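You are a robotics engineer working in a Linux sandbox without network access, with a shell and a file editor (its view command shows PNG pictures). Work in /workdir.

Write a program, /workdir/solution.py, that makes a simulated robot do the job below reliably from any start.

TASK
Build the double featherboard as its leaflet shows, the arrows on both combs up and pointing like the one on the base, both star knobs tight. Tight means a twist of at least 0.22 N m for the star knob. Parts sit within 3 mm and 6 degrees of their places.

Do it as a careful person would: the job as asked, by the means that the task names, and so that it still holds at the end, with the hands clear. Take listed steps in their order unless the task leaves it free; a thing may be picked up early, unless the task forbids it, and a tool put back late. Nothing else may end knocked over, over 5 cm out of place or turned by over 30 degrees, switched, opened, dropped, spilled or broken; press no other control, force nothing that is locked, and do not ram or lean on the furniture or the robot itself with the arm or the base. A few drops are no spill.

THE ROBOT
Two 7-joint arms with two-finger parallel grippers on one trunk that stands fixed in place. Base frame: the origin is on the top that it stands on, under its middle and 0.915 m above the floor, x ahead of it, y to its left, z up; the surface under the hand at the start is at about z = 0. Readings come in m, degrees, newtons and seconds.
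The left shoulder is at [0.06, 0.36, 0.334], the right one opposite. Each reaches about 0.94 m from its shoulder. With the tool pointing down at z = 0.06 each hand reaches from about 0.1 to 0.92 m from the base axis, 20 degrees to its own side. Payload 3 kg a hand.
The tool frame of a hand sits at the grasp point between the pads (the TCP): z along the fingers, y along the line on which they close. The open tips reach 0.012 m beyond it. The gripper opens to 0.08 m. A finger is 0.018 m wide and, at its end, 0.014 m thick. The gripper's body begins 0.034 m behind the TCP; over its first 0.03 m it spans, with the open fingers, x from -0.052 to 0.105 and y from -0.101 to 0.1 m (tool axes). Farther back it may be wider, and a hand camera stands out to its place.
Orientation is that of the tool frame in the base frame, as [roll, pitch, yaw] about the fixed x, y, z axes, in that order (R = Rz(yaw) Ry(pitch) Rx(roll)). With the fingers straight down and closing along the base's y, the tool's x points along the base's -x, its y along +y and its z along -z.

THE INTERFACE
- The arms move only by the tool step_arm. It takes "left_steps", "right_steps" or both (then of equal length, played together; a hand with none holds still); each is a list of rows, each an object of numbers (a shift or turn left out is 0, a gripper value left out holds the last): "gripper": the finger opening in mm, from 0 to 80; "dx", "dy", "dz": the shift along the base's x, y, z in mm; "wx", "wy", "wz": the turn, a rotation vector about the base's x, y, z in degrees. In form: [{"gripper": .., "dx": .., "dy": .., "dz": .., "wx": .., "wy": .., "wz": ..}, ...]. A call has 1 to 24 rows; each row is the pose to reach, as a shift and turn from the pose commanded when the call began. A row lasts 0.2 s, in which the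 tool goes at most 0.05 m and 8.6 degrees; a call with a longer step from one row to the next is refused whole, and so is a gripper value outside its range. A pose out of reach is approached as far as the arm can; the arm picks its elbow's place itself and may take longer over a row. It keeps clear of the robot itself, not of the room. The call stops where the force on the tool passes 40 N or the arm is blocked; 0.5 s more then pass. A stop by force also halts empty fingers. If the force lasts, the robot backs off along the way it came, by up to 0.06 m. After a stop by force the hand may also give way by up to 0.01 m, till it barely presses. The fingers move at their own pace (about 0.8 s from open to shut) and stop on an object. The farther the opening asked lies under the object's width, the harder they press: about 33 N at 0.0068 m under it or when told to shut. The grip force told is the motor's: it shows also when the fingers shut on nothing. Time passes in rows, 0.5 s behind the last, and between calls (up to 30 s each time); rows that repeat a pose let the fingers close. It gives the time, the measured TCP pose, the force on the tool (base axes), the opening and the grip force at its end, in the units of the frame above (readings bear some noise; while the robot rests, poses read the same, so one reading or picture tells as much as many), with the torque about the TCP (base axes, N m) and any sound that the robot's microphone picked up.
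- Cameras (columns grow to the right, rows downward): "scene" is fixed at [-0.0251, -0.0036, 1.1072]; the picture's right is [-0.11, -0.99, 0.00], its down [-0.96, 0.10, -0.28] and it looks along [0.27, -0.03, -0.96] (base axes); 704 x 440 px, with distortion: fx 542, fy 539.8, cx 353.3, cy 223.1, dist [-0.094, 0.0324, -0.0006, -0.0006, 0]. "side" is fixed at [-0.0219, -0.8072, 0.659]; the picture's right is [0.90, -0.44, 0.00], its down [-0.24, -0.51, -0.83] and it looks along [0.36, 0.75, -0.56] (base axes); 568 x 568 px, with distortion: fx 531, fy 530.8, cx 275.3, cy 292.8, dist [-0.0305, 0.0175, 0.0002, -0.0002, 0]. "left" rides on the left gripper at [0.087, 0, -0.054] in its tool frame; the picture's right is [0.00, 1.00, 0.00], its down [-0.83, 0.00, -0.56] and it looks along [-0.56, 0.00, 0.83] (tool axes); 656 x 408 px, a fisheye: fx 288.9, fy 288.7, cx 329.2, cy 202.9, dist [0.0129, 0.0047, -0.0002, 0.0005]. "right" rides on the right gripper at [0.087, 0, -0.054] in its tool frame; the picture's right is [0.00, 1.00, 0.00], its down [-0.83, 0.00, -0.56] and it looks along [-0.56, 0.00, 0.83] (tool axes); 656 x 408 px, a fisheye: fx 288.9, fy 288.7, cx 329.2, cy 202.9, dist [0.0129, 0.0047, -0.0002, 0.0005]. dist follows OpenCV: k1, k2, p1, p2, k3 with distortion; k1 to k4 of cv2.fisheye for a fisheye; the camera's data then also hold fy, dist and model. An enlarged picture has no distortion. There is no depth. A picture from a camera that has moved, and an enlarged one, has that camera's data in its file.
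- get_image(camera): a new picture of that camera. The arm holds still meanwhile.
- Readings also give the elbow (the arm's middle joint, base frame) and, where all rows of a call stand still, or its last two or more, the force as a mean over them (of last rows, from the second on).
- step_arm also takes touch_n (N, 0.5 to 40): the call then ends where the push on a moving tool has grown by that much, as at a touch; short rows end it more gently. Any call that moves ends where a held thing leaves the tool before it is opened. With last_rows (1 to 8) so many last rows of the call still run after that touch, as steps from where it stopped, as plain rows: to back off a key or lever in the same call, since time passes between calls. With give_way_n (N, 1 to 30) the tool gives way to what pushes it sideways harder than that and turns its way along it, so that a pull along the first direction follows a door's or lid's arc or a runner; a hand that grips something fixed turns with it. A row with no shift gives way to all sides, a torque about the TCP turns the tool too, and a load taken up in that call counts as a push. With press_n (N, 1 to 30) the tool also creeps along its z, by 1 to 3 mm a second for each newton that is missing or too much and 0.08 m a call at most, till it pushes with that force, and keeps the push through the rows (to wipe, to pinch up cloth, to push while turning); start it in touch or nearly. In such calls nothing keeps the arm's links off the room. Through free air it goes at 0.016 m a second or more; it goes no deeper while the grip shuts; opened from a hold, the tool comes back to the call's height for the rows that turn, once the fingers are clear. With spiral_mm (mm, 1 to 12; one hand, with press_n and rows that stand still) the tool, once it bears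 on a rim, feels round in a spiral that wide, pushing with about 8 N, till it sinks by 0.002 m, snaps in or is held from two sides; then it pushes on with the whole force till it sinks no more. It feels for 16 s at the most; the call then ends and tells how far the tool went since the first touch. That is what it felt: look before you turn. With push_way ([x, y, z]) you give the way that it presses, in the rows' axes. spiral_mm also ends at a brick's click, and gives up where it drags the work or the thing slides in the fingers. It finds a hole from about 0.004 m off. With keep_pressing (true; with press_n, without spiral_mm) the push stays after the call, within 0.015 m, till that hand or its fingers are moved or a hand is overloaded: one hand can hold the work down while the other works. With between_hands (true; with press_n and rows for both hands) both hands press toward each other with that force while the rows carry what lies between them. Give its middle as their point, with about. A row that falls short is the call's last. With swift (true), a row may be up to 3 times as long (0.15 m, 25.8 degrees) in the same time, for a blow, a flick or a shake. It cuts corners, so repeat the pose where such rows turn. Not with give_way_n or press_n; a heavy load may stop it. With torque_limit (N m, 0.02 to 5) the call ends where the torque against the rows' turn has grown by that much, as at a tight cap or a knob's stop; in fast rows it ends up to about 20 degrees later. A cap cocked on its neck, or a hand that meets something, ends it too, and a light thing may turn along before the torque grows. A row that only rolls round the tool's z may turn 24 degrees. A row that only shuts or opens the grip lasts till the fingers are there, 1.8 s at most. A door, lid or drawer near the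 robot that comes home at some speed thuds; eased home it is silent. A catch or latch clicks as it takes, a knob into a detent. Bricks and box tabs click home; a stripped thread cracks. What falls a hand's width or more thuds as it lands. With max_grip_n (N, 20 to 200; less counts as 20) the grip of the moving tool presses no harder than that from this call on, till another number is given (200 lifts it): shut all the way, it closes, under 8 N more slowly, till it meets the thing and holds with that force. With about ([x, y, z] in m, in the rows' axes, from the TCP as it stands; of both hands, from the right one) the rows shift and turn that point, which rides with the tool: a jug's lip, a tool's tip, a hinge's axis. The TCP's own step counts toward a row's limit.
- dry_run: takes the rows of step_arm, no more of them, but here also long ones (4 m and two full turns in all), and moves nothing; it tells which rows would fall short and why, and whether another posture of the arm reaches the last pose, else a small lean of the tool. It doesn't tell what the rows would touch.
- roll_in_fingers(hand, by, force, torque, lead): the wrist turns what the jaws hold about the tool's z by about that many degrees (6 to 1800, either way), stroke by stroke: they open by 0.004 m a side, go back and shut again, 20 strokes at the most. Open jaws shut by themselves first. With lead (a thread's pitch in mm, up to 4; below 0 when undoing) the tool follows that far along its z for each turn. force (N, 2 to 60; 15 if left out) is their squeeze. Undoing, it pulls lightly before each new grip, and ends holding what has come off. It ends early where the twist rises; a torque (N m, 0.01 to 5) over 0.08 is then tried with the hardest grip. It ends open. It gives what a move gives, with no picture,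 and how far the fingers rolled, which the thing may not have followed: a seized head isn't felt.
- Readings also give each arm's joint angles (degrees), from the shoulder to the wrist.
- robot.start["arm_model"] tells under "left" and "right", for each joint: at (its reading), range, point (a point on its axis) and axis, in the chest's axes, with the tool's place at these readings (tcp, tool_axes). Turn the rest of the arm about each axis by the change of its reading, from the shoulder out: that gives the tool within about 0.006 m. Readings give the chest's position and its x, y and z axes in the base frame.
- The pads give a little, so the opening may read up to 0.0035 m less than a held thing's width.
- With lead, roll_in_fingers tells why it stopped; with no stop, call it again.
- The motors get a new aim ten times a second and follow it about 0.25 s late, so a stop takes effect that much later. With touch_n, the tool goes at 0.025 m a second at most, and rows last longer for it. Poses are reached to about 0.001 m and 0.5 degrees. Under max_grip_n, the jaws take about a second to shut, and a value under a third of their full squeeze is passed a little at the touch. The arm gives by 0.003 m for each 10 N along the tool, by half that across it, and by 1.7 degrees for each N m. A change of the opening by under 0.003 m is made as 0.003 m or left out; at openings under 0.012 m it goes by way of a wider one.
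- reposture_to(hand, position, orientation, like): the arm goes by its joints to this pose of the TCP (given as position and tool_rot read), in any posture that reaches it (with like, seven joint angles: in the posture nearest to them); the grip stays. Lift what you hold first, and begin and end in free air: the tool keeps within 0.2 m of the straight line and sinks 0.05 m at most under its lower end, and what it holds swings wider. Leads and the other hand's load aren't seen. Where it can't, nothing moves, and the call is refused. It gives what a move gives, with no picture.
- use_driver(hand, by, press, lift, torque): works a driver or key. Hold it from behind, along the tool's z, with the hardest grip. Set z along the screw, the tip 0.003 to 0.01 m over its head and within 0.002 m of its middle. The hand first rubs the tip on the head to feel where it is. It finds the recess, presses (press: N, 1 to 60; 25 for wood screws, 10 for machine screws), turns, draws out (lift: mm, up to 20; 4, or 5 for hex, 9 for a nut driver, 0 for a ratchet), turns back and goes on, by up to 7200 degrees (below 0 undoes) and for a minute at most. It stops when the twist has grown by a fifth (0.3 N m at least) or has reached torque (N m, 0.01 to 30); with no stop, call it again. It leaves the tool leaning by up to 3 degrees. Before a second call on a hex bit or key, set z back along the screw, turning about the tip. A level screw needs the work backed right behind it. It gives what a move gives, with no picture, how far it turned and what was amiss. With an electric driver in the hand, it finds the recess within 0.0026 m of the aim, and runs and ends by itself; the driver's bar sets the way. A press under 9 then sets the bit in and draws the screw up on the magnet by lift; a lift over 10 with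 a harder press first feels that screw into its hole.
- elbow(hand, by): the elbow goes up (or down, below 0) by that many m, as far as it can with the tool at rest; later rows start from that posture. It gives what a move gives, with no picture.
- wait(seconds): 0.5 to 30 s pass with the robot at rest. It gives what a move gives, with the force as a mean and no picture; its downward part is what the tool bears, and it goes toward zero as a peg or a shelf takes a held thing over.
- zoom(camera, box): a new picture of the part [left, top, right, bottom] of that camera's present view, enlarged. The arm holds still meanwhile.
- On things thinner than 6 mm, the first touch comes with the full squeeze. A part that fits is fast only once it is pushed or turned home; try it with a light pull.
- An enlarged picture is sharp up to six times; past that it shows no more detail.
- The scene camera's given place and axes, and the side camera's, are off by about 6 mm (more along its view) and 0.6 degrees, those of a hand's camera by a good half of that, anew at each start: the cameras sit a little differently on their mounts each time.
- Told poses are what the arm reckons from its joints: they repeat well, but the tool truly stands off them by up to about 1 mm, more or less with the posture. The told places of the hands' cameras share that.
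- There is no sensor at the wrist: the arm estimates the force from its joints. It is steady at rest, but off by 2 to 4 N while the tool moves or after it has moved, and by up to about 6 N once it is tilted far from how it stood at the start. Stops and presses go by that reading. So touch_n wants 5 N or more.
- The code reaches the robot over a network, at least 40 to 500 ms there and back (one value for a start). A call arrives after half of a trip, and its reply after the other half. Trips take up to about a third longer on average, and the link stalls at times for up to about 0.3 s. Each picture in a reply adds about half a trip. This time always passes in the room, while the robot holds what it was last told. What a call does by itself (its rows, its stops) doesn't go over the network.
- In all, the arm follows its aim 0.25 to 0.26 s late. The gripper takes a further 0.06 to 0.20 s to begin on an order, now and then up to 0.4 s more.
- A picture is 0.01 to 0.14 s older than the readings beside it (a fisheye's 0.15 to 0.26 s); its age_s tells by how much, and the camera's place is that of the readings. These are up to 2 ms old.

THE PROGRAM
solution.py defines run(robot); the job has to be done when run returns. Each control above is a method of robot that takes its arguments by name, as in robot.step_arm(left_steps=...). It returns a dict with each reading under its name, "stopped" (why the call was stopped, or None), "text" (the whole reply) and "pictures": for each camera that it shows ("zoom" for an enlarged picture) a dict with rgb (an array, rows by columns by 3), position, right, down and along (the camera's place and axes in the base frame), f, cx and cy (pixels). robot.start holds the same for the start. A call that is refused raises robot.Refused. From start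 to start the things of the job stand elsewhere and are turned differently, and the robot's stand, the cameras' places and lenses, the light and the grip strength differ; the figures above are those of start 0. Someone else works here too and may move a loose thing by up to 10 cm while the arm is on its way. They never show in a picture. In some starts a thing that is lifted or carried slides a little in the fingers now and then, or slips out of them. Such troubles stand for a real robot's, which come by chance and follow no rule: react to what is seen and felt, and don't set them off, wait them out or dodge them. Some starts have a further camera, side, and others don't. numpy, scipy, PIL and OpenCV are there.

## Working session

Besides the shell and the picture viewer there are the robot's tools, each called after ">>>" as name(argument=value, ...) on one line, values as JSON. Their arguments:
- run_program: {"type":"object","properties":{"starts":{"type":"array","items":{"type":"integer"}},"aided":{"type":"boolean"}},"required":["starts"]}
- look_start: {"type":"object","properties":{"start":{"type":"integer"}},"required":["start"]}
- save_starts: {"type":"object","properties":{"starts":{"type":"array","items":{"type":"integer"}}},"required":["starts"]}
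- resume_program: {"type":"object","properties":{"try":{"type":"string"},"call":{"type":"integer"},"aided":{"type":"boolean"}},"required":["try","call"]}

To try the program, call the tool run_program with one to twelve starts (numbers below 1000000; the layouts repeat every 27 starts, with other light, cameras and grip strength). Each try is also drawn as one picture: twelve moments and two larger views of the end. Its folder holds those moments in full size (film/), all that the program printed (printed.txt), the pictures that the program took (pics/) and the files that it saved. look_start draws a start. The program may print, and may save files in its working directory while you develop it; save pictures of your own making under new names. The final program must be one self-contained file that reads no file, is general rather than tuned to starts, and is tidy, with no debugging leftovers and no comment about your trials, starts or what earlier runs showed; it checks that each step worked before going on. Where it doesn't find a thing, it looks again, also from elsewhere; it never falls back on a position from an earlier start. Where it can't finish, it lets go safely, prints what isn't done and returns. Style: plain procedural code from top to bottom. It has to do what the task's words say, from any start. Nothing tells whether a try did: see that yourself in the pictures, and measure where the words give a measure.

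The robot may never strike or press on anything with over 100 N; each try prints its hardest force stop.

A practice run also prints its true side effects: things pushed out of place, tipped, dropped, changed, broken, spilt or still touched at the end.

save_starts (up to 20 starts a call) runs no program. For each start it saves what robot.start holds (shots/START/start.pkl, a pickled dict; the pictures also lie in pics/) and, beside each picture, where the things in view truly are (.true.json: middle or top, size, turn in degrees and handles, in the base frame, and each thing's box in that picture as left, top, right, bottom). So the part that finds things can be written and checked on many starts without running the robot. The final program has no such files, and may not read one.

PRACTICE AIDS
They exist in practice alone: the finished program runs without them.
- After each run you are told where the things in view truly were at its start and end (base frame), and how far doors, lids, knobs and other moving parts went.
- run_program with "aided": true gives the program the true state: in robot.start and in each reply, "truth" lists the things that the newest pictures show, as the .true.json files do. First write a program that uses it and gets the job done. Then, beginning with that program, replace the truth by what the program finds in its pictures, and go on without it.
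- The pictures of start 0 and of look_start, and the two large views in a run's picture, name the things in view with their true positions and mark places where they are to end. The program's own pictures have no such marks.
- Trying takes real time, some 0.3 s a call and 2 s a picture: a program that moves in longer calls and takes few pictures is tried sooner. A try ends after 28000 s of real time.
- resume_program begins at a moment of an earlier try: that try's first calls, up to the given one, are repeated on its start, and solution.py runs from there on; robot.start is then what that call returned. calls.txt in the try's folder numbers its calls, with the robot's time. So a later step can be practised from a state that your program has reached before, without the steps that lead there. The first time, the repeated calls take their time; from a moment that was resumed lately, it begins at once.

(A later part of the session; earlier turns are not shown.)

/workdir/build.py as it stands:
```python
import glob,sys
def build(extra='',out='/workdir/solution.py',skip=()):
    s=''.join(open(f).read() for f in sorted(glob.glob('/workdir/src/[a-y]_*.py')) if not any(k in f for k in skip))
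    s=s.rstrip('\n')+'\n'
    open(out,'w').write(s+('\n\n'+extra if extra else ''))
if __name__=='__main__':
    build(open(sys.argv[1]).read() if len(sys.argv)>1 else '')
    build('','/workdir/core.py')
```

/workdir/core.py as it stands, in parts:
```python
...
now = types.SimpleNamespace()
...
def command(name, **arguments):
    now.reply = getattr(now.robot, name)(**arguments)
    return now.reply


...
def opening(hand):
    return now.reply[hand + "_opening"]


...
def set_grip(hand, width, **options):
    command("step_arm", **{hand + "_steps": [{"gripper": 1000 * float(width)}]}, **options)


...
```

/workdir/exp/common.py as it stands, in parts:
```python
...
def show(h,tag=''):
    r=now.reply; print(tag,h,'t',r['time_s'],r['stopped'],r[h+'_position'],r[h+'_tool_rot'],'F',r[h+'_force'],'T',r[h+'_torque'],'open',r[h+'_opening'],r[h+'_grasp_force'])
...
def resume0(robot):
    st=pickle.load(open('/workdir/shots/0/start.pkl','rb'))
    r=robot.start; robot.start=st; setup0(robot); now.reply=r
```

```bash
cd /workdir && cat runs/015_start27/printed.txt
```

```text
start left t 225.2 stopped in row 1 (left hand): the force on the tool changed by as much as was asked; the commanded pose now lies on the row's line, as far along as the tool got [0.31, 0.0453, 0.1072] [180.0, 0.1, 179.9] F [0.6, -0.5, 0.6] T [0.03, 0.12, 0.07] open 0.0388 42.0
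      [('comb', [0.326, 0.0, 0.035], -90.0, 0), ('sher', [0.31, 0.045, 0.079], 170.0, 12), ('comb', [0.326, 0.0, 0.068], -90.0, 12), ('sher', [0.31, -0.045, 0.08], -179.0, 12), ('knob', [0.31, 0.045, 0.097], -120.0, 0), ('base', [0.287, 0.0, 0.051], -90.0, 0)]
stroke left t 230.9 None [0.3103, 0.0461, 0.1061] [-179.9, 0.3, -119.4] F [1.3, 1.2, -5.3] T [-0.04, -0.06, -0.02] open 0.0388 42.2
back left t 236.6 None [0.3102, 0.0453, 0.1064] [179.9, 0.4, -179.7] F [0.2, -0.8, 0.9] T [-0.04, 0.1, -0.05] open 0.0498 0.1
stroke left t 241.9 None [0.3103, 0.046, 0.1051] [179.9, 0.4, -120.0] F [-0.3, 2.2, 1.2] T [0.18, 0.16, 0.09] open 0.0388 42.3
back left t 247.3 None [0.3103, 0.0451, 0.1057] [179.9, 0.4, -179.5] F [1.5, 0.6, 0.8] T [-0.24, 0.23, 0.12] open 0.0498 0.1
stroke left t 252.8 None [0.3104, 0.0458, 0.1043] [179.8, 0.2, -120.1] F [-1.0, 5.0, 1.3] T [-0.17, 0.34, -0.08] open 0.0386 41.6
back left t 258.1 None [0.3102, 0.0456, 0.1041] [-180.0, 0.4, -179.4] F [1.1, -0.2, -0.6] T [-0.11, 0.13, -0.02] open 0.0496 0.0
stroke left t 262.9 None [0.3103, 0.0457, 0.1029] [179.9, 0.3, -119.8] F [-0.7, 4.2, 1.3] T [-0.08, 0.07, 0.0] open 0.0388 41.8
back left t 267.7 None [0.31, 0.0451, 0.1032] [-179.9, 0.0, -179.4] F [-0.5, 0.3, -0.5] T [-0.11, 0.01, -0.03] open 0.0498 0.0
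stroke left t 273.5 None [0.31, 0.0455, 0.1021] [180.0, 0.4, -120.3] F [-0.6, 3.2, 0.5] T [0.03, 0.07, -0.01] open 0.0388 41.9
back left t 278.8 None [0.3101, 0.0456, 0.1021] [180.0, 0.2, -179.3] F [-1.0, -0.5, -0.7] T [-0.03, -0.05, 0.02] open 0.0498 0.1
stroke left t 284.3 None [0.3102, 0.046, 0.1009] [-179.9, 0.3, -120.1] F [0.4, 3.1, -0.1] T [0.01, 0.11, 0.04] open 0.0386 41.5
back left t 289.6 None [0.3104, 0.0454, 0.1011] [180.0, 0.4, -179.6] F [0.8, 0.5, 0.3] T [-0.06, 0.16, 0.09] open 0.0496 0.0
stroke left t 294.9 None [0.3105, 0.0458, 0.1001] [-179.9, 0.4, -120.1] F [2.4, 3.4, 0.5] T [0.01, 0.35, 0.02] open 0.0388 41.9
back left t 300.3 None [0.3096, 0.0453, 0.1007] [-180.0, 0.5, -179.7] F [-0.1, -0.9, -0.7] T [-0.02, 0.05, -0.04] open 0.0498 0.1
stroke left t 304.1 stopped in row 6 (left hand): the torque grew by the amount asked; the commanded pose is now the measured one [0.3101, 0.0451, 0.1003] [180.0, 0.1, 92.1] F [1.3, -5.5, -1.1] T [-0.16, 0.19, 0.13] open 0.0388 42.0
      [('comb', [0.323, -0.002, 0.035], -94.0, 0), ('sher', [0.31, 0.045, 0.077], 151.0, 0), ('comb', [0.322, -0.002, 0.069], -94.0, 0), ('sher', [0.304, -0.045, 0.077], 177.0, 0), ('knob', [0.31, 0.044, 0.09], -145.0, 0), ('base', [0.284, 0.001, 0.051], -94.0, 0)]
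twist left t 306.3 None [0.3105, 0.0456, 0.1002] [179.9, 0.1, 88.6] F [0.8, -1.2, -0.1] T [-0.01, 0.04, 0.31] open 0.0388 41.7
      [('comb', [0.323, -0.002, 0.035], -94.0, 0), ('sher', [0.31, 0.045, 0.077], 151.0, 0), ('comb', [0.322, -0.001, 0.069], -94.0, 0), ('sher', [0.304, -0.044, 0.077], 177.0, 0), ('knob', [0.311, 0.045, 0.09], -148.0, 0), ('base', [0.285, 0.002, 0.051], -94.0, 0)]
twist left t 308.6 None [0.3109, 0.0459, 0.1001] [179.9, 0.1, 84.6] F [3.7, -1.4, -1.2] T [-0.05, 0.39, 0.16] open 0.0388 42.1
      [('comb', [0.323, -0.002, 0.035], -95.0, 0), ('sher', [0.31, 0.045, 0.077], 151.0, 0), ('comb', [0.322, -0.001, 0.069], -95.0, 0), ('sher', [0.304, -0.044, 0.077], 176.0, 0), ('knob', [0.311, 0.045, 0.09], -150.0, 0), ('base', [0.285, 0.002, 0.051], -94.0, 0)]
twist left t 310.8 None [0.3112, 0.046, 0.0999] [180.0, 0.1, 80.8] F [4.1, -0.7, 0.1] T [0.07, 0.41, 0.25] open 0.0386 40.5
      [('comb', [0.323, -0.002, 0.035], -95.0, 0), ('sher', [0.31, 0.045, 0.077], 150.0, 0), ('comb', [0.322, -0.001, 0.069], -95.0, 0), ('sher', [0.303, -0.044, 0.077], 176.0, 0), ('knob', [0.311, 0.045, 0.09], -151.0, 0), ('base', [0.284, 0.002, 0.051], -95.0, 0)]
twist left t 313.0 None [0.3113, 0.0462, 0.0999] [180.0, 0.1, 76.5] F [5.8, -1.2, -0.3] T [0.08, 0.23, 0.28] open 0.0382 39.8
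      [('comb', [0.323, -0.002, 0.035], -95.0, 0), ('sher', [0.31, 0.045, 0.077], 150.0, 0), ('comb', [0.322, -0.001, 0.069], -95.0, 0), ('sher', [0.303, -0.044, 0.077], 176.0, 0), ('knob', [0.311, 0.045, 0.09], -151.0, 0), ('base', [0.284, 0.002, 0.051], -95.0, 0)]
twist left t 315.3 None [0.3112, 0.0456, 0.1] [179.9, 0.2, 72.5] F [4.1, -0.7, -0.2] T [-0.08, 0.18, 0.13] open 0.0375 36.4
      [('comb', [0.323, -0.002, 0.035], -95.0, 0), ('sher', [0.31, 0.045, 0.077], 150.0, 0), ('comb', [0.322, -0.001, 0.069], -95.0, 0), ('sher', [0.303, -0.044, 0.077], 176.0, 0), ('knob', [0.311, 0.045, 0.09], -151.0, 0), ('base', [0.284, 0.002, 0.051], -95.0, 0)]
twist left t 317.5 None [0.311, 0.0458, 0.1] [180.0, -0.1, 68.2] F [4.4, 0.5, -0.5] T [-0.15, 0.16, -0.03] open 0.037 34.7
      [('comb', [0.323, -0.001, 0.035], -95.0, 0), ('sher', [0.31, 0.045, 0.077], 151.0, 0), ('comb', [0.322, -0.001, 0.069], -95.0, 0), ('sher', [0.303, -0.044, 0.077], 176.0, 0), ('knob', [0.311, 0.045, 0.09], -151.0, 0), ('base', [0.284, 0.002, 0.051], -94.0, 0)]
twist left t 319.8 None [0.3108, 0.0457, 0.1] [-179.9, -0.2, 64.3] F [1.2, -0.4, 0.8] T [-0.22, -0.08, 0.1] open 0.0361 38.9
      [('comb', [0.323, -0.001, 0.035], -95.0, 0), ('sher', [0.31, 0.045, 0.077], 151.0, 0), ('comb', [0.322, -0.001, 0.069], -95.0, 0), ('sher', [0.303, -0.044, 0.077], 176.0, 0), ('knob', [0.31, 0.045, 0.09], -151.0, 0), ('base', [0.284, 0.002, 0.051], -94.0, 0)]
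twist left t 322.0 None [0.311, 0.0459, 0.0999] [-179.9, -0.2, 60.4] F [-0.1, -1.2, 1.8] T [0.18, 0.04, 0.0] open 0.0354 36.3
      [('comb', [0.323, -0.001, 0.035], -95.0, 0), ('sher', [0.31, 0.045, 0.077], 151.0, 0), ('comb', [0.322, -0.001, 0.069], -95.0, 0), ('sher', [0.303, -0.044, 0.077], 176.0, 0), ('knob', [0.31, 0.045, 0.09], -151.0, 0), ('base', [0.284, 0.002, 0.051], -94.0, 0)]
twist left t 324.3 None [0.3107, 0.0459, 0.0999] [180.0, -0.2, 56.8] F [5.0, -1.1, -0.3] T [0.07, 0.24, 0.4] open 0.0351 34.9
      [('comb', [0.322, -0.002, 0.035], -95.0, 0), ('sher', [0.31, 0.045, 0.077], 150.0, 0), ('comb', [0.321, -0.001, 0.069], -95.0, 0), ('sher', [0.302, -0.044, 0.077], 175.0, 0), ('knob', [0.31, 0.045, 0.09], -154.0, 0), ('base', [0.283, 0.002, 0.051], -95.0, 0)]
twist left t 326.6 None [0.3107, 0.0456, 0.0999] [-179.9, -0.2, 52.8] F [0.8, -2.5, -0.1] T [0.05, 0.0, 0.43] open 0.0351 35.0
      [('comb', [0.32, -0.002, 0.035], -97.0, 0), ('sher', [0.309, 0.045, 0.077], 148.0, 0), ('comb', [0.319, -0.002, 0.069], -97.0, 0), ('sher', [0.299, -0.044, 0.077], 174.0, 0), ('knob', [0.31, 0.045, 0.09], -157.0, 0), ('base', [0.282, 0.003, 0.051], -97.0, 0)]
twist left t 328.8 None [0.3109, 0.0459, 0.0998] [-180.0, -0.1, 48.6] F [0.7, -3.4, 0.0] T [-0.06, -0.22, 0.12] open 0.0351 35.0
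      [('comb', [0.318, -0.002, 0.035], -100.0, 0), ('sher', [0.309, 0.045, 0.077], 145.0, 0), ('comb', [0.317, -0.002, 0.069], -100.0, 0), ('sher', [0.295, -0.043, 0.077], 171.0, 0), ('knob', [0.31, 0.045, 0.09], -161.0, 0), ('base', [0.28, 0.004, 0.051], -99.0, 0)]
twist left t 331.0 None [0.3111, 0.0458, 0.0998] [180.0, -0.1, 44.7] F [2.7, -2.5, -0.1] T [0.17, 0.54, 0.31] open 0.0351 35.4
      [('comb', [0.316, -0.003, 0.035], -102.0, 0), ('sher', [0.309, 0.045, 0.077], 143.0, 0), ('comb', [0.315, -0.002, 0.069], -102.0, 0), ('sher', [0.291, -0.042, 0.077], 169.0, 0), ('knob', [0.31, 0.045, 0.09], -165.0, 0), ('base', [0.278, 0.006, 0.051], -102.0, 0)]
twist left t 333.2 None [0.3108, 0.0454, 0.0999] [179.9, 0.0, 41.0] F [2.9, -1.7, -0.3] T [-0.28, 0.39, 0.37] open 0.0351 35.5
      [('comb', [0.314, -0.003, 0.035], -105.0, 0), ('sher', [0.309, 0.045, 0.077], 140.0, 0), ('comb', [0.313, -0.003, 0.069], -105.0, 0), ('sher', [0.287, -0.042, 0.077], 166.0, 0), ('knob', [0.31, 0.045, 0.09], -168.0, 0), ('base', [0.276, 0.007, 0.051], -105.0, 0)]
twist left t 335.5 None [0.3107, 0.0457, 0.0998] [-180.0, 0.1, 36.8] F [1.2, -2.6, -1.3] T [0.17, 0.42, 0.49] open 0.0353 36.0
      [('comb', [0.311, -0.003, 0.035], -108.0, 0), ('sher', [0.309, 0.045, 0.077], 137.0, 0), ('comb', [0.31, -0.003, 0.069], -108.0, 0), ('sher', [0.282, -0.04, 0.077], 163.0, 0), ('knob', [0.31, 0.045, 0.09], -172.0, 0), ('base', [0.274, 0.009, 0.051], -108.0, 0)]
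```

```bash
cd /workdir && cat > exp/t1.py <<'EOF'
def txt():
    print('   |',' | '.join(l for l in now.reply['text'].split('\n') if not any(l.startswith(k) for k in ('left_','right_','chest','time_s','left joints'))))
def tr():
    r=now.robot.get_image(camera='scene')
    print('     ',[(t['name'][-4:],t['centre'],t['yaw'],t['tilt']) for t in r.get('truth',[]) if any(k in t['name'] for k in ('base','knob','comb')) and t['centre'][2]>0.03])
def run(robot):
    resume0(robot); h='left'; show(h,'start'); tr()
    for k in range(9):
        set_grip(h,0)
        n=15 if k<2 else 12
        rows=[{},{}]+[dict(wz=-20.0*k) for k in range(1,n+1)]
        command('step_arm',left_steps=rows,torque_limit=0.6,press_n=15); show(h,'stroke'); txt()
        if now.reply['stopped']: break
        set_grip(h,0.05); show(h,'opened')
        back=20*n-(30 if opening(h)>0 and k==0 else 0)
        command('step_arm',left_steps=[dict(wz=back*k/15) for k in range(1,16)]); show(h,'back')
    tr()
    for k in range(12):
        command('step_arm',left_steps=[{},{}]+[dict(wz=-1.5*k) for k in (1,2,3,4,4,4,4)],press_n=20,keep_pressing=True); show(h,'twist'); txt(); tr()
        if now.reply['left_torque'][2]>2: break
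EOF
cat exp/common.py exp/phys2lib.py exp/t1.py > exp/_x.py; python3 build.py exp/_x.py
```

```text
(no output)
```

>>> resume_program(try="013_start27", call=123, aided=true)

```text
start 27: the program ran to its end; ended at 308 s after 44 calls; force stops 2, the hardest at 40 N; side effects: feather washer1 is still touched; picture: runs/016_start27/film.png
truly, at the start (base frame, m): maple featherboard comb middle [0.285, 0.234, 0.027], turned -90.0 degrees; aluminium spacer middle [0.45, -0.34, 0.022], turned -113.0 degrees; brass washer middle [0.27, -0.235, 0.021], turned 180.0 degrees; maple featherboard comb middle [0.415, 0.234, 0.027], turned -90.0 degrees; aluminium spacer middle [0.311, -0.369, 0.022], turned -108.0 degrees; brass washer middle [0.36, -0.235, 0.021], turned 180.0 degrees; star knob middle [0.211, -0.208, 0.024], turned -163.0 degrees; star knob middle [0.367, -0.086, 0.024], turned 94.0 degrees; trivet leaflet middle [0.631, -0.2, 0.133], turned -90.0 degrees; ear defenders middle [0.58, -0.516, 0.041], turned -90.0 degrees; steel bench weight middle [0.32, -0.641, 0.101], turned -90.0 degrees; dowel box lid middle [0.32, -0.641, 0.068], turned -96.0 degrees; fixings box latch middle [0.464, -0.691, 0.141], turned to 0.0 degrees (shut 0.0, open 100.0); featherboard leaflet middle [0.638, 0.24, 0.133], turned -91.0 degrees; dowel box middle [0.32, -0.641, 0.03], turned -96.0 degrees; blue kit board middle [0.36, 0.0, 0.01], turned -90.0 degrees
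truly, at the end (base frame, m): maple featherboard comb middle [0.378, 0.047, 0.035], turned -82.0 degrees; aluminium spacer middle [0.356, 0.089, 0.052], turned -98.0 degrees; brass washer middle [0.355, 0.089, 0.077], turned 59.0 degrees; maple featherboard comb middle [0.378, 0.046, 0.069], turned -83.0 degrees; aluminium spacer middle [0.369, 0.001, 0.052], turned -99.0 degrees; brass washer middle [0.368, 0.0, 0.077], turned -173.0 degrees; star knob middle [0.355, 0.089, 0.094], turned -108.0 degrees; star knob middle [0.38, -0.085, 0.024], turned 41.0 degrees; featherboard base middle [0.339, 0.042, 0.051], turned -81.0 degrees; blue kit board middle [0.36, 0.0, 0.01], turned -90.0 degrees; fixings box latch middle [0.464, -0.691, 0.141], turned to 0.0 degrees (shut 0.0, open 100.0); steel bench weight middle [0.32, -0.641, 0.101], turned -90.0 degrees; dowel box lid middle [0.32, -0.641, 0.068], turned -96.0 degrees; ear defenders middle [0.58, -0.516, 0.041], turned -90.0 degrees; featherboard leaflet middle [0.638, 0.24, 0.133], turned -91.0 degrees; dowel box middle [0.32, -0.641, 0.03], turned -96.0 degrees
truly, parts that move: fixings box latch turns from 0 (shut) to 100 (open) degrees: 0 at the start, 0 to 0 on the way, 0 at the end
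79.0, 9), ('knob', [0.352, 0.092, 0.094], -105.0, 0), ('base', [0.338, 0.044, 0.051], -79.0, 0)]
twist left t 293.5 None [0.3112, 0.0451, 0.0408] [178.6, 0.4, 96.8] F [-1.9, 1.9, 20.7] T [-0.07, -0.4, 0.44] open 0.0001 0.7
   | stops so far: 1, the hardest at 40 N
      [('comb', [0.377, 0.051, 0.035], -80.0, 0), ('comb', [0.376, 0.049, 0.069], -80.0, 1), ('knob', [0.352, 0.092, 0.094], -105.0, 0), ('base', [0.338, 0.044, 0.051], -79.0, 0)]
twist left t 296.4 None [0.3109, 0.0452, 0.0408] [178.6, 0.5, 90.7] F [-2.1, 4.2, 19.0] T [-0.08, -0.39, 0.51] open 0.0001 0.4
   | stops so far: 1, the hardest at 40 N
      [('comb', [0.377, 0.051, 0.035], -80.0, 0), ('comb', [0.376, 0.049, 0.069], -80.0, 1), ('knob', [0.353, 0.092, 0.094], -105.0, 0), ('base', [0.338, 0.044, 0.051], -79.0, 0)]
twist left t 299.2 None [0.3107, 0.0455, 0.0408] [178.7, 0.5, 84.8] F [-1.3, 4.7, 18.9] T [-0.21, -0.36, 0.37] open 0.0001 0.8
   | stops so far: 1, the hardest at 40 N
      [('comb', [0.377, 0.051, 0.035], -80.0, 0), ('comb', [0.376, 0.049, 0.069], -80.0, 1), ('knob', [0.353, 0.092, 0.094], -105.0, 0), ('base', [0.338, 0.044, 0.051], -79.0, 0)]
twist left t 302.1 None [0.3107, 0.0454, 0.0408] [178.6, 0.2, 78.7] F [-3.8, 3.5, 22.3] T [-0.12, -0.25, 0.32] open 0.0003 1.4
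   | stops so far: 1, the hardest at 40 N
      [('comb', [0.377, 0.051, 0.035], -80.0, 0), ('comb', [0.376, 0.049, 0.069], -80.0, 1), ('knob', [0.353, 0.092, 0.094], -105.0, 0), ('base', [0.338, 0.044, 0.051], -79.0, 0)]
twist left t 305.0 None [0.3122, 0.0467, 0.0407] [178.3, 0.7, 74.0] F [-1.0, 10.2, 21.3] T [-0.79, -0.36, 0.99] open 0.0004 1.5
   | stops so far: 1, the hardest at 40 N
      [('comb', [0.377, 0.051, 0.035], -80.0, 0), ('comb', [0.377, 0.049, 0.069], -80.0, 0), ('knob', [0.353, 0.092, 0.094], -106.0, 0), ('base', [0.338, 0.044, 0.051], -79.0, 0)]
twist left t 307.4 stopped in row 7 (left hand): the force on the tool passed its limit at 40 N (the readings are from after the stop); the commanded pose is now the measured one [0.3138, 0.0477, 0.0409] [178.1, 1.0, 69.5] F [1.3, 0.3, 2.1] T [-0.1, 0.1, 0.06] open 0.0 0.1
   | stops so far: 2, the hardest at 40 N | stopped in row 7 (left hand): the force on the tool passed its limit at 40 N (the readings are from after the stop); the commanded pose is now the measured one
      [('comb', [0.378, 0.047, 0.035], -82.0, 0), ('comb', [0.378, 0.046, 0.069], -83.0, 0), ('knob', [0.355, 0.089, 0.094], -108.0, 0), ('base', [0.339, 0.042, 0.051], -81.0, 0)]
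```

```bash
cd /workdir && cut -c1-220 runs/016_start27/printed.txt
```

```text
start left t 225.2 stopped in row 1 (left hand): the force on the tool changed by as much as was asked; the commanded pose now lies on the row's line, as far along as the tool got [0.31, 0.0453, 0.1072] [180.0, 0.1, 179.
      [('comb', [0.326, 0.0, 0.035], -90.0, 0), ('comb', [0.326, 0.0, 0.068], -90.0, 12), ('knob', [0.31, 0.045, 0.097], -120.0, 0), ('base', [0.287, 0.0, 0.051], -90.0, 0)]
stroke left t 231.6 None [0.3086, 0.0449, 0.1054] [179.8, 0.3, -119.8] F [-5.9, 3.1, 11.4] T [-0.1, 0.24, 0.08] open 0.0388 42.2
   | 
opened left t 233.6 None [0.3075, 0.0448, 0.1054] [-179.7, 0.6, -119.7] F [0.7, -0.7, 0.1] T [-0.1, 0.16, 0.07] open 0.0498 0.1
back left t 237.3 None [0.31, 0.0454, 0.1039] [179.8, 0.3, 150.6] F [1.2, 0.2, -0.2] T [-0.28, 0.29, 0.0] open 0.0498 0.1
stroke left t 243.4 None [0.3113, 0.0473, 0.1028] [179.9, 0.9, -130.7] F [1.5, 10.8, 13.8] T [0.02, -0.24, -0.02] open 0.035 42.1
   | left hand out of reach, approached as far as the arm can: row 17 (row 17: joint 7 at its end (1 is at the shoulder); short by 0.0 m and 19.0 degrees)
opened left t 245.3 None [0.3112, 0.0472, 0.1028] [-180.0, 0.9, -130.8] F [0.7, 0.1, 0.3] T [-0.2, 0.09, -0.04] open 0.05 0.1
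back left t 249.1 None [0.3101, 0.0452, 0.0992] [-180.0, 0.3, 169.8] F [-0.8, 0.3, 0.8] T [-0.1, 0.05, 0.06] open 0.05 0.0
stroke left t 254.9 None [0.3095, 0.0458, 0.0984] [-180.0, 0.3, -70.4] F [-1.8, 7.6, 13.5] T [0.04, 0.22, 0.04] open 0.035 42.0
   | 
opened left t 256.4 None [0.3095, 0.0458, 0.0983] [-180.0, 0.3, -70.4] F [0.7, -0.6, -0.4] T [0.02, 0.2, 0.05] open 0.05 0.0
back left t 260.1 None [0.31, 0.0448, 0.0945] [-179.9, 0.1, 169.5] F [0.2, 0.3, -0.8] T [-0.09, 0.12, 0.03] open 0.05 0.0
stroke left t 265.2 None [0.3097, 0.0455, 0.0931] [180.0, 0.3, -70.6] F [-1.9, 6.8, 13.6] T [-0.07, 0.12, 0.03] open 0.0349 41.8
   | 
opened left t 267.0 None [0.3097, 0.0456, 0.093] [180.0, 0.3, -70.6] F [0.1, -0.2, -0.5] T [-0.09, 0.1, 0.03] open 0.0498 0.1
back left t 270.7 None [0.3104, 0.0451, 0.089] [179.8, 0.1, 169.7] F [1.0, -0.2, 0.5] T [-0.03, 0.15, 0.0] open 0.0498 0.0
stroke left t 273.7 stopped in row 5 (left hand): the force on the tool passed its limit at 40 N (the readings are from after the stop); the commanded pose is now the measured one [0.3103, 0.0452, 0.0711] [179.5, 0.0, 13
   | stops so far: 1, the hardest at 40 N | stopped in row 5 (left hand): the force on the tool passed its limit at 40 N (the readings are from after the stop); the commanded pose is now the measured one
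      [('comb', [0.377, 0.051, 0.035], -79.0, 0), ('comb', [0.377, 0.051, 0.068], -79.0, 9), ('knob', [0.352, 0.093, 0.093], -148.0, 0), ('base', [0.338, 0.044, 0.051], -79.0, 0)]
twist left t 276.6 None [0.3104, 0.0457, 0.0695] [178.0, 0.5, 132.9] F [-5.0, 4.2, 18.3] T [0.38, -0.46, 0.38] open 0.0 0.0
   | stops so far: 1, the hardest at 40 N
      [('comb', [0.377, 0.051, 0.035], -79.0, 0), ('comb', [0.377, 0.051, 0.068], -79.0, 9), ('knob', [0.352, 0.092, 0.093], -142.0, 0), ('base', [0.338, 0.044, 0.051], -79.0, 0)]
twist left t 279.4 None [0.3103, 0.0456, 0.0695] [178.0, 0.4, 126.9] F [-5.3, 4.0, 21.1] T [0.54, -0.73, 0.4] open 0.0 0.1
   | stops so far: 1, the hardest at 40 N
      [('comb', [0.377, 0.051, 0.035], -79.0, 0), ('comb', [0.377, 0.051, 0.068], -79.0, 9), ('knob', [0.352, 0.092, 0.094], -133.0, 0), ('base', [0.338, 0.044, 0.051], -79.0, 0)]
twist left t 282.2 None [0.3105, 0.0457, 0.0693] [177.7, 0.2, 120.8] F [-4.0, 4.9, 20.5] T [0.45, -0.62, 0.42] open 0.0 0.0
   | stops so far: 1, the hardest at 40 N
      [('comb', [0.377, 0.051, 0.035], -79.0, 0), ('comb', [0.377, 0.051, 0.068], -79.0, 9), ('knob', [0.352, 0.092, 0.094], -124.0, 0), ('base', [0.338, 0.044, 0.051], -79.0, 0)]
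twist left t 285.0 None [0.3104, 0.0462, 0.0694] [178.0, 0.1, 115.0] F [-1.3, 7.1, 20.6] T [0.34, -0.59, 0.54] open 0.0 0.1
   | stops so far: 1, the hardest at 40 N
      [('comb', [0.377, 0.051, 0.035], -79.0, 0), ('comb', [0.377, 0.051, 0.068], -79.0, 9), ('knob', [0.352, 0.092, 0.094], -116.0, 0), ('base', [0.338, 0.044, 0.051], -79.0, 0)]
twist left t 287.8 None [0.3109, 0.0471, 0.0694] [177.7, 0.2, 108.9] F [-4.2, 6.7, 20.0] T [0.31, -0.84, 0.5] open 0.0 0.0
   | stops so far: 1, the hardest at 40 N
      [('comb', [0.377, 0.051, 0.035], -79.0, 0), ('comb', [0.377, 0.051, 0.068], -79.0, 9), ('knob', [0.352, 0.092, 0.094], -108.0, 0), ('base', [0.338, 0.044, 0.051], -79.0, 0)]
twist left t 290.6 None [0.3104, 0.0442, 0.0554] [179.7, -0.3, 101.6] F [2.2, -2.5, 2.4] T [0.12, 0.24, -0.06] open 0.0 0.1
   | stops so far: 1, the hardest at 40 N
      [('comb', [0.377, 0.051, 0.035], -79.0, 0), ('comb', [0.377, 0.051, 0.068], -79.0, 9), ('knob', [0.352, 0.092, 0.094], -105.0, 0), ('base', [0.338, 0.044, 0.051], -79.0, 0)]
twist left t 293.5 None [0.3112, 0.0451, 0.0408] [178.6, 0.4, 96.8] F [-1.9, 1.9, 20.7] T [-0.07, -0.4, 0.44] open 0.0001 0.7
   | stops so far: 1, the hardest at 40 N
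      [('comb', [0.377, 0.051, 0.035], -80.0, 0), ('comb', [0.376, 0.049, 0.069], -80.0, 1), ('knob', [0.352, 0.092, 0.094], -105.0, 0), ('base', [0.338, 0.044, 0.051], -79.0, 0)]
twist left t 296.4 None [0.3109, 0.0452, 0.0408] [178.6, 0.5, 90.7] F [-2.1, 4.2, 19.0] T [-0.08, -0.39, 0.51] open 0.0001 0.4
   | stops so far: 1, the hardest at 40 N
      [('comb', [0.377, 0.051, 0.035], -80.0, 0), ('comb', [0.376, 0.049, 0.069], -80.0, 1), ('knob', [0.353, 0.092, 0.094], -105.0, 0), ('base', [0.338, 0.044, 0.051], -79.0, 0)]
twist left t 299.2 None [0.3107, 0.0455, 0.0408] [178.7, 0.5, 84.8] F [-1.3, 4.7, 18.9] T [-0.21, -0.36, 0.37] open 0.0001 0.8
   | stops so far: 1, the hardest at 40 N
      [('comb', [0.377, 0.051, 0.035], -80.0, 0), ('comb', [0.376, 0.049, 0.069], -80.0, 1), ('knob', [0.353, 0.092, 0.094], -105.0, 0), ('base', [0.338, 0.044, 0.051], -79.0, 0)]
twist left t 302.1 None [0.3107, 0.0454, 0.0408] [178.6, 0.2, 78.7] F [-3.8, 3.5, 22.3] T [-0.12, -0.25, 0.32] open 0.0003 1.4
   | stops so far: 1, the hardest at 40 N
      [('comb', [0.377, 0.051, 0.035], -80.0, 0), ('comb', [0.376, 0.049, 0.069], -80.0, 1), ('knob', [0.353, 0.092, 0.094], -105.0, 0), ('base', [0.338, 0.044, 0.051], -79.0, 0)]
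twist left t 305.0 None [0.3122, 0.0467, 0.0407] [178.3, 0.7, 74.0] F [-1.0, 10.2, 21.3] T [-0.79, -0.36, 0.99] open 0.0004 1.5
   | stops so far: 1, the hardest at 40 N
      [('comb', [0.377, 0.051, 0.035], -80.0, 0), ('comb', [0.377, 0.049, 0.069], -80.0, 0), ('knob', [0.353, 0.092, 0.094], -106.0, 0), ('base', [0.338, 0.044, 0.051], -79.0, 0)]
twist left t 307.4 stopped in row 7 (left hand): the force on the tool passed its limit at 40 N (the readings are from after the stop); the commanded pose is now the measured one [0.3138, 0.0477, 0.0409] [178.1, 1.0, 69.
   | stops so far: 2, the hardest at 40 N | stopped in row 7 (left hand): the force on the tool passed its limit at 40 N (the readings are from after the stop); the commanded pose is now the measured one
      [('comb', [0.378, 0.047, 0.035], -82.0, 0), ('comb', [0.378, 0.046, 0.069], -83.0, 0), ('knob', [0.355, 0.089, 0.094], -108.0, 0), ('base', [0.339, 0.042, 0.051], -81.0, 0)]
```

```bash
cd /workdir && cat > exp/t1.py <<'EOF'
def txt():
    print('   |',' | '.join(l for l in now.reply['text'].split('\n') if not any(l.startswith(k) for k in ('left_','right_','chest','time_s','left joints'))))
def tr():
    r=now.robot.get_image(camera='scene')
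    print('     ',[(t['name'][-4:],t['centre'],t['yaw'],t['tilt']) for t in r.get('truth',[]) if any(k in t['name'] for k in ('base','knob','comb')) and t['centre'][2]>0.03])
def run(robot):
    resume0(robot); h='left'; show(h,'start'); tr(); P=4.0
    for k in range(12):
        rows=[dict(dz=-P/2),dict(dz=-P)]+[dict(wz=-20.0*k,dz=-P-1.25*20*k/360) for k in range(1,13)]
        command('step_arm',left_steps=rows,torque_limit=0.55); show(h,'stroke'); txt()
        if now.reply['stopped'] or opening(h)<0.03: break
        back=210 if k==0 else 240
        command('step_arm',left_steps=[dict(dz=P),dict(dz=P,gripper=50)]+[dict(dz=P,wz=back*k/12) for k in range(1,13)]+[dict(dz=P,wz=back),dict(dz=P,wz=back,gripper=0)]); show(h,'back')
    tr()
    command('step_arm',left_steps=[dict(dz=-P/2),dict(dz=-P),dict(dz=-P)]); show(h,'pressed')
    for k in range(12):
        command('step_arm',left_steps=[dict(wz=-1.0*k) for k in (1,2,3,4,4,4,4)]); show(h,'twist'); txt(); tr()
        if now.reply['left_torque'][2]>1.6 or now.reply['stopped']: break
EOF
cat exp/common.py exp/phys2lib.py exp/t1.py > exp/_x.py; python3 build.py exp/_x.py
```

```text
(no output)
```

>>> resume_program(try="013_start27", call=123, aided=true)

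```text
start 27: the program ran to its end; ended at 338 s after 46 calls; force stops 0; side effects: feather knob0 is still touched; picture: runs/017_start27/film.png
truly, at the start (base frame, m): maple featherboard comb middle [0.285, 0.234, 0.027], turned -90.0 degrees; aluminium spacer middle [0.45, -0.34, 0.022], turned -113.0 degrees; brass washer middle [0.27, -0.235, 0.021], turned 180.0 degrees; maple featherboard comb middle [0.415, 0.234, 0.027], turned -90.0 degrees; aluminium spacer middle [0.311, -0.369, 0.022], turned -108.0 degrees; brass washer middle [0.36, -0.235, 0.021], turned 180.0 degrees; star knob middle [0.211, -0.208, 0.024], turned -163.0 degrees; star knob middle [0.367, -0.086, 0.024], turned 94.0 degrees; trivet leaflet middle [0.631, -0.2, 0.133], turned -90.0 degrees; ear defenders middle [0.58, -0.516, 0.041], turned -90.0 degrees; steel bench weight middle [0.32, -0.641, 0.101], turned -90.0 degrees; dowel box lid middle [0.32, -0.641, 0.068], turned -96.0 degrees; fixings box latch middle [0.464, -0.691, 0.141], turned to 0.0 degrees (shut 0.0, open 100.0); featherboard leaflet middle [0.638, 0.24, 0.133], turned -91.0 degrees; dowel box middle [0.32, -0.641, 0.03], turned -96.0 degrees; blue kit board middle [0.36, 0.0, 0.01], turned -90.0 degrees
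truly, at the end (base frame, m): maple featherboard comb middle [0.309, -0.002, 0.035], turned -112.0 degrees; aluminium spacer middle [0.31, 0.046, 0.052], turned -129.0 degrees; brass washer middle [0.31, 0.046, 0.077], turned 86.0 degrees; maple featherboard comb middle [0.308, -0.002, 0.069], turned -112.0 degrees; aluminium spacer middle [0.278, -0.038, 0.052], turned -129.0 degrees; brass washer middle [0.278, -0.038, 0.077], turned 159.0 degrees; star knob middle [0.311, 0.045, 0.09], turned 165.0 degrees; star knob middle [0.37, -0.086, 0.024], turned 84.0 degrees; featherboard base middle [0.273, 0.012, 0.051], turned -111.0 degrees; blue kit board middle [0.36, 0.0, 0.01], turned -90.0 degrees; fixings box latch middle [0.464, -0.691, 0.141], turned to 0.0 degrees (shut 0.0, open 100.0); steel bench weight middle [0.32, -0.641, 0.101], turned -90.0 degrees; dowel box lid middle [0.32, -0.641, 0.068], turned -96.0 degrees; ear defenders middle [0.58, -0.516, 0.041], turned -90.0 degrees; featherboard leaflet middle [0.638, 0.24, 0.133], turned -91.0 degrees; dowel box middle [0.32, -0.641, 0.03], turned -96.0 degrees
truly, parts that move: fixings box latch turns from 0 (shut) to 100 (open) degrees: 0 at the start, 0 to 0 on the way, 0 at the end
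3 None [0.3118, 0.0444, 0.0988] [179.9, 0.4, 91.2] F [-1.5, 1.7, 12.8] T [-0.31, 0.23, 0.77] open 0.0361 41.8
   | 
      [('comb', [0.325, -0.001, 0.035], -94.0, 0), ('comb', [0.324, -0.001, 0.069], -94.0, 0), ('knob', [0.312, 0.045, 0.09], -174.0, 0), ('base', [0.286, 0.001, 0.051], -93.0, 0)]
twist left t 322.8 None [0.3117, 0.0442, 0.0983] [-180.0, 0.4, 87.3] F [-2.5, 1.5, 12.9] T [-0.22, 0.01, 0.6] open 0.0364 42.3
   | 
      [('comb', [0.324, -0.001, 0.035], -95.0, 0), ('comb', [0.323, -0.001, 0.069], -95.0, 0), ('knob', [0.312, 0.045, 0.09], -176.0, 0), ('base', [0.285, 0.002, 0.051], -95.0, 0)]
twist left t 325.2 None [0.3113, 0.0441, 0.098] [-179.9, 0.3, 82.9] F [-0.4, 0.2, 7.7] T [0.01, 0.14, 0.33] open 0.0365 42.6
   | 
      [('comb', [0.321, -0.002, 0.035], -98.0, 0), ('comb', [0.32, -0.002, 0.069], -98.0, 0), ('knob', [0.311, 0.045, 0.09], -179.0, 0), ('base', [0.283, 0.003, 0.051], -97.0, 0)]
twist left t 327.7 None [0.3112, 0.0444, 0.0975] [179.9, 0.5, 78.7] F [-0.2, -3.8, -0.1] T [-0.08, -0.01, 0.46] open 0.0368 41.6
   | 
      [('comb', [0.319, -0.002, 0.035], -100.0, 0), ('comb', [0.318, -0.002, 0.069], -100.0, 0), ('knob', [0.311, 0.045, 0.09], 178.0, 0), ('base', [0.281, 0.005, 0.051], -100.0, 0)]
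twist left t 330.2 None [0.3108, 0.0448, 0.0974] [180.0, 0.3, 74.9] F [3.0, -2.7, -1.5] T [-0.24, -0.05, 0.36] open 0.0368 42.1
   | 
      [('comb', [0.316, -0.002, 0.035], -103.0, 0), ('comb', [0.315, -0.002, 0.069], -103.0, 0), ('knob', [0.311, 0.046, 0.09], 175.0, 0), ('base', [0.279, 0.007, 0.051], -103.0, 0)]
twist left t 332.8 None [0.3106, 0.0446, 0.0971] [179.9, 0.3, 70.8] F [3.2, -2.9, 1.5] T [0.02, 0.58, 0.43] open 0.037 42.1
   | 
      [('comb', [0.314, -0.002, 0.035], -106.0, 0), ('comb', [0.313, -0.002, 0.069], -106.0, 0), ('knob', [0.311, 0.045, 0.09], 172.0, 0), ('base', [0.277, 0.008, 0.051], -105.0, 0)]
twist left t 335.2 None [0.3103, 0.0446, 0.0966] [-179.9, 0.2, 66.7] F [-1.2, -1.6, 2.6] T [0.15, 0.03, 0.47] open 0.0371 41.9
   | 
      [('comb', [0.311, -0.003, 0.035], -109.0, 0), ('comb', [0.31, -0.002, 0.069], -109.0, 0), ('knob', [0.31, 0.045, 0.09], 169.0, 0), ('base', [0.274, 0.01, 0.051], -108.0, 0)]
twist left t 337.6 None [0.3106, 0.0448, 0.0965] [-180.0, 0.1, 62.7] F [3.2, -2.9, -0.2] T [-0.06, 0.22, 0.38] open 0.0372 42.2
   | 
      [('comb', [0.309, -0.002, 0.035], -112.0, 0), ('comb', [0.308, -0.002, 0.069], -112.0, 0), ('knob', [0.311, 0.045, 0.09], 165.0, 0), ('base', [0.273, 0.012, 0.051], -111.0, 0)]
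```

```bash
cd /workdir && cut -c1-300 runs/017_start27/printed.txt | grep -v '^   | $'
```

```text
start left t 225.2 stopped in row 1 (left hand): the force on the tool changed by as much as was asked; the commanded pose now lies on the row's line, as far along as the tool got [0.31, 0.0453, 0.1072] [180.0, 0.1, 179.9] F [0.6, -0.5, 0.6] T [0.03, 0.12, 0.07] open 0.0388 42.0
      [('comb', [0.326, 0.0, 0.035], -90.0, 0), ('comb', [0.326, 0.0, 0.068], -90.0, 12), ('knob', [0.31, 0.045, 0.097], -120.0, 0), ('base', [0.287, 0.0, 0.051], -90.0, 0)]
stroke left t 229.2 None [0.3099, 0.045, 0.1062] [179.9, 0.1, -59.6] F [-4.0, 3.9, 14.8] T [0.02, 0.18, -0.05] open 0.0388 41.8
back left t 234.3 None [0.3098, 0.0451, 0.1064] [179.9, 0.3, 150.2] F [0.7, -0.4, -0.3] T [-0.08, 0.06, 0.03] open 0.035 41.4
stroke left t 237.8 None [0.3103, 0.0449, 0.1057] [179.9, 0.3, -89.7] F [-6.2, 6.9, 20.1] T [-0.09, 0.23, -0.06] open 0.035 41.4
back left t 243.2 None [0.3102, 0.0451, 0.1057] [179.8, 0.3, 150.2] F [2.1, 0.0, 0.3] T [-0.14, 0.29, 0.03] open 0.035 41.2
stroke left t 246.7 None [0.3101, 0.0451, 0.1048] [179.9, 0.3, -89.8] F [-5.4, 8.3, 22.6] T [-0.02, 0.27, 0.12] open 0.035 41.1
back left t 251.8 None [0.3102, 0.0451, 0.1053] [179.9, 0.2, 150.3] F [0.7, -0.3, 2.6] T [0.09, 0.14, -0.13] open 0.0354 42.1
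stroke left t 255.8 None [0.3102, 0.0452, 0.1045] [179.9, 0.3, -89.6] F [-4.3, 7.4, 21.7] T [-0.13, 0.31, -0.07] open 0.0354 41.9
back left t 261.2 None [0.3104, 0.045, 0.1041] [179.7, 0.2, 150.3] F [0.5, -2.0, -0.8] T [0.05, 0.19, -0.03] open 0.0351 41.3
stroke left t 264.7 None [0.3104, 0.045, 0.1033] [-180.0, 0.3, -89.5] F [-4.4, 6.6, 19.9] T [-0.09, 0.23, 0.08] open 0.035 41.2
back left t 269.6 None [0.3105, 0.0448, 0.1029] [179.8, 0.2, 150.4] F [1.9, -0.4, 0.2] T [-0.08, 0.26, 0.0] open 0.035 42.4
stroke left t 273.2 None [0.3104, 0.0452, 0.1019] [-180.0, 0.2, -89.9] F [-0.6, 4.5, 17.0] T [0.04, 0.37, -0.01] open 0.035 42.1
back left t 278.9 None [0.3101, 0.0451, 0.1024] [179.7, 0.3, 150.4] F [1.0, -1.2, -0.8] T [0.0, 0.15, 0.03] open 0.0354 42.1
stroke left t 282.4 None [0.3104, 0.0448, 0.1018] [179.8, 0.3, -89.8] F [-1.4, 5.5, 17.1] T [0.05, 0.19, -0.05] open 0.0354 41.6
back left t 287.6 None [0.3104, 0.0451, 0.1022] [179.8, 0.3, 150.4] F [-0.1, -0.1, -0.7] T [-0.18, 0.06, 0.04] open 0.0351 41.3
stroke left t 291.1 None [0.3105, 0.0452, 0.1013] [-180.0, 0.2, -89.8] F [-1.8, 2.8, 14.0] T [0.09, 0.05, -0.09] open 0.035 40.9
back left t 296.0 None [0.3105, 0.0452, 0.1011] [-180.0, 0.2, 150.4] F [1.2, -1.8, 0.0] T [0.1, 0.27, 0.0] open 0.035 41.8
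stroke left t 299.5 None [0.3105, 0.0453, 0.1003] [-180.0, 0.1, -89.6] F [-0.9, 3.2, 14.9] T [0.18, 0.3, 0.06] open 0.035 42.0
back left t 304.9 None [0.3102, 0.0452, 0.1004] [-180.0, 0.3, 150.4] F [-0.1, -0.7, 0.0] T [-0.03, 0.08, 0.04] open 0.0354 41.7
stroke left t 306.8 stopped in row 5 (left hand): the torque grew by the amount asked; the commanded pose is now the measured one [0.3099, 0.0455, 0.1001] [-179.8, 0.1, 109.7] F [-3.6, 2.4, 3.1] T [-0.37, 0.22, -0.32] open 0.0354 42.2
   | stopped in row 5 (left hand): the torque grew by the amount asked; the commanded pose is now the measured one
      [('comb', [0.327, 0.001, 0.035], -88.0, 0), ('comb', [0.326, 0.001, 0.069], -88.0, 0), ('knob', [0.31, 0.045, 0.09], -160.0, 0), ('base', [0.289, 0.0, 0.051], -88.0, 0)]
pressed left t 308.4 None [0.31, 0.0456, 0.1001] [-179.9, 0.1, 110.0] F [-4.7, 5.5, 17.0] T [-0.44, 0.25, -0.08] open 0.0354 41.9
twist left t 310.6 None [0.3108, 0.0452, 0.1001] [-179.8, 0.1, 107.4] F [-3.6, 2.3, 12.7] T [0.06, 0.29, 0.54] open 0.0356 42.1
      [('comb', [0.328, 0.001, 0.035], -88.0, 0), ('comb', [0.327, 0.001, 0.069], -88.0, 0), ('knob', [0.311, 0.046, 0.09], -162.0, 0), ('base', [0.289, 0.0, 0.051], -88.0, 0)]
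twist left t 313.0 None [0.3115, 0.0448, 0.0997] [-180.0, 0.1, 103.4] F [-1.9, 4.0, 13.8] T [-0.22, 0.15, 0.77] open 0.0356 42.5
      [('comb', [0.328, 0.0, 0.035], -89.0, 0), ('comb', [0.327, 0.001, 0.069], -89.0, 0), ('knob', [0.311, 0.045, 0.09], -165.0, 0), ('base', [0.289, 0.0, 0.051], -89.0, 0)]
twist left t 315.4 None [0.3118, 0.0448, 0.0996] [179.9, 0.6, 99.6] F [-0.6, -0.3, 11.7] T [0.0, 0.1, 0.57] open 0.0356 42.6
      [('comb', [0.327, 0.0, 0.035], -90.0, 0), ('comb', [0.327, 0.0, 0.069], -90.0, 0), ('knob', [0.312, 0.045, 0.09], -169.0, 0), ('base', [0.289, 0.0, 0.051], -90.0, 0)]
twist left t 317.9 None [0.3119, 0.0445, 0.0994] [179.9, 0.3, 95.3] F [-0.3, 3.1, 9.7] T [-0.46, 0.0, 0.76] open 0.0357 41.8
      [('comb', [0.326, -0.001, 0.035], -92.0, 0), ('comb', [0.325, -0.001, 0.069], -92.0, 0), ('knob', [0.312, 0.045, 0.09], -172.0, 0), ('base', [0.287, 0.001, 0.051], -92.0, 0)]
twist left t 320.3 None [0.3118, 0.0444, 0.0988] [179.9, 0.4, 91.2] F [-1.5, 1.7, 12.8] T [-0.31, 0.23, 0.77] open 0.0361 41.8
      [('comb', [0.325, -0.001, 0.035], -94.0, 0), ('comb', [0.324, -0.001, 0.069], -94.0, 0), ('knob', [0.312, 0.045, 0.09], -174.0, 0), ('base', [0.286, 0.001, 0.051], -93.0, 0)]
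twist left t 322.8 None [0.3117, 0.0442, 0.0983] [-180.0, 0.4, 87.3] F [-2.5, 1.5, 12.9] T [-0.22, 0.01, 0.6] open 0.0364 42.3
      [('comb', [0.324, -0.001, 0.035], -95.0, 0), ('comb', [0.323, -0.001, 0.069], -95.0, 0), ('knob', [0.312, 0.045, 0.09], -176.0, 0), ('base', [0.285, 0.002, 0.051], -95.0, 0)]
twist left t 325.2 None [0.3113, 0.0441, 0.098] [-179.9, 0.3, 82.9] F [-0.4, 0.2, 7.7] T [0.01, 0.14, 0.33] open 0.0365 42.6
      [('comb', [0.321, -0.002, 0.035], -98.0, 0), ('comb', [0.32, -0.002, 0.069], -98.0, 0), ('knob', [0.311, 0.045, 0.09], -179.0, 0), ('base', [0.283, 0.003, 0.051], -97.0, 0)]
twist left t 327.7 None [0.3112, 0.0444, 0.0975] [179.9, 0.5, 78.7] F [-0.2, -3.8, -0.1] T [-0.08, -0.01, 0.46] open 0.0368 41.6
      [('comb', [0.319, -0.002, 0.035], -100.0, 0), ('comb', [0.318, -0.002, 0.069], -100.0, 0), ('knob', [0.311, 0.045, 0.09], 178.0, 0), ('base', [0.281, 0.005, 0.051], -100.0, 0)]
twist left t 330.2 None [0.3108, 0.0448, 0.0974] [180.0, 0.3, 74.9] F [3.0, -2.7, -1.5] T [-0.24, -0.05, 0.36] open 0.0368 42.1
      [('comb', [0.316, -0.002, 0.035], -103.0, 0), ('comb', [0.315, -0.002, 0.069], -103.0, 0), ('knob', [0.311, 0.046, 0.09], 175.0, 0), ('base', [0.279, 0.007, 0.051], -103.0, 0)]
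twist left t 332.8 None [0.3106, 0.0446, 0.0971] [179.9, 0.3, 70.8] F [3.2, -2.9, 1.5] T [0.02, 0.58, 0.43] open 0.037 42.1
      [('comb', [0.314, -0.002, 0.035], -106.0, 0), ('comb', [0.313, -0.002, 0.069], -106.0, 0), ('knob', [0.311, 0.045, 0.09], 172.0, 0), ('base', [0.277, 0.008, 0.051], -105.0, 0)]
twist left t 335.2 None [0.3103, 0.0446, 0.0966] [-179.9, 0.2, 66.7] F [-1.2, -1.6, 2.6] T [0.15, 0.03, 0.47] open 0.0371 41.9
      [('comb', [0.311, -0.003, 0.035], -109.0, 0), ('comb', [0.31, -0.002, 0.069], -109.0, 0), ('knob', [0.31, 0.045, 0.09], 169.0, 0), ('base', [0.274, 0.01, 0.051], -108.0, 0)]
twist left t 337.6 None [0.3106, 0.0448, 0.0965] [-180.0, 0.1, 62.7] F [3.2, -2.9, -0.2] T [-0.06, 0.22, 0.38] open 0.0372 42.2
      [('comb', [0.309, -0.002, 0.035], -112.0, 0), ('comb', [0.308, -0.002, 0.069], -112.0, 0), ('knob', [0.311, 0.045, 0.09], 165.0, 0), ('base', [0.273, 0.012, 0.051], -111.0, 0)]
```

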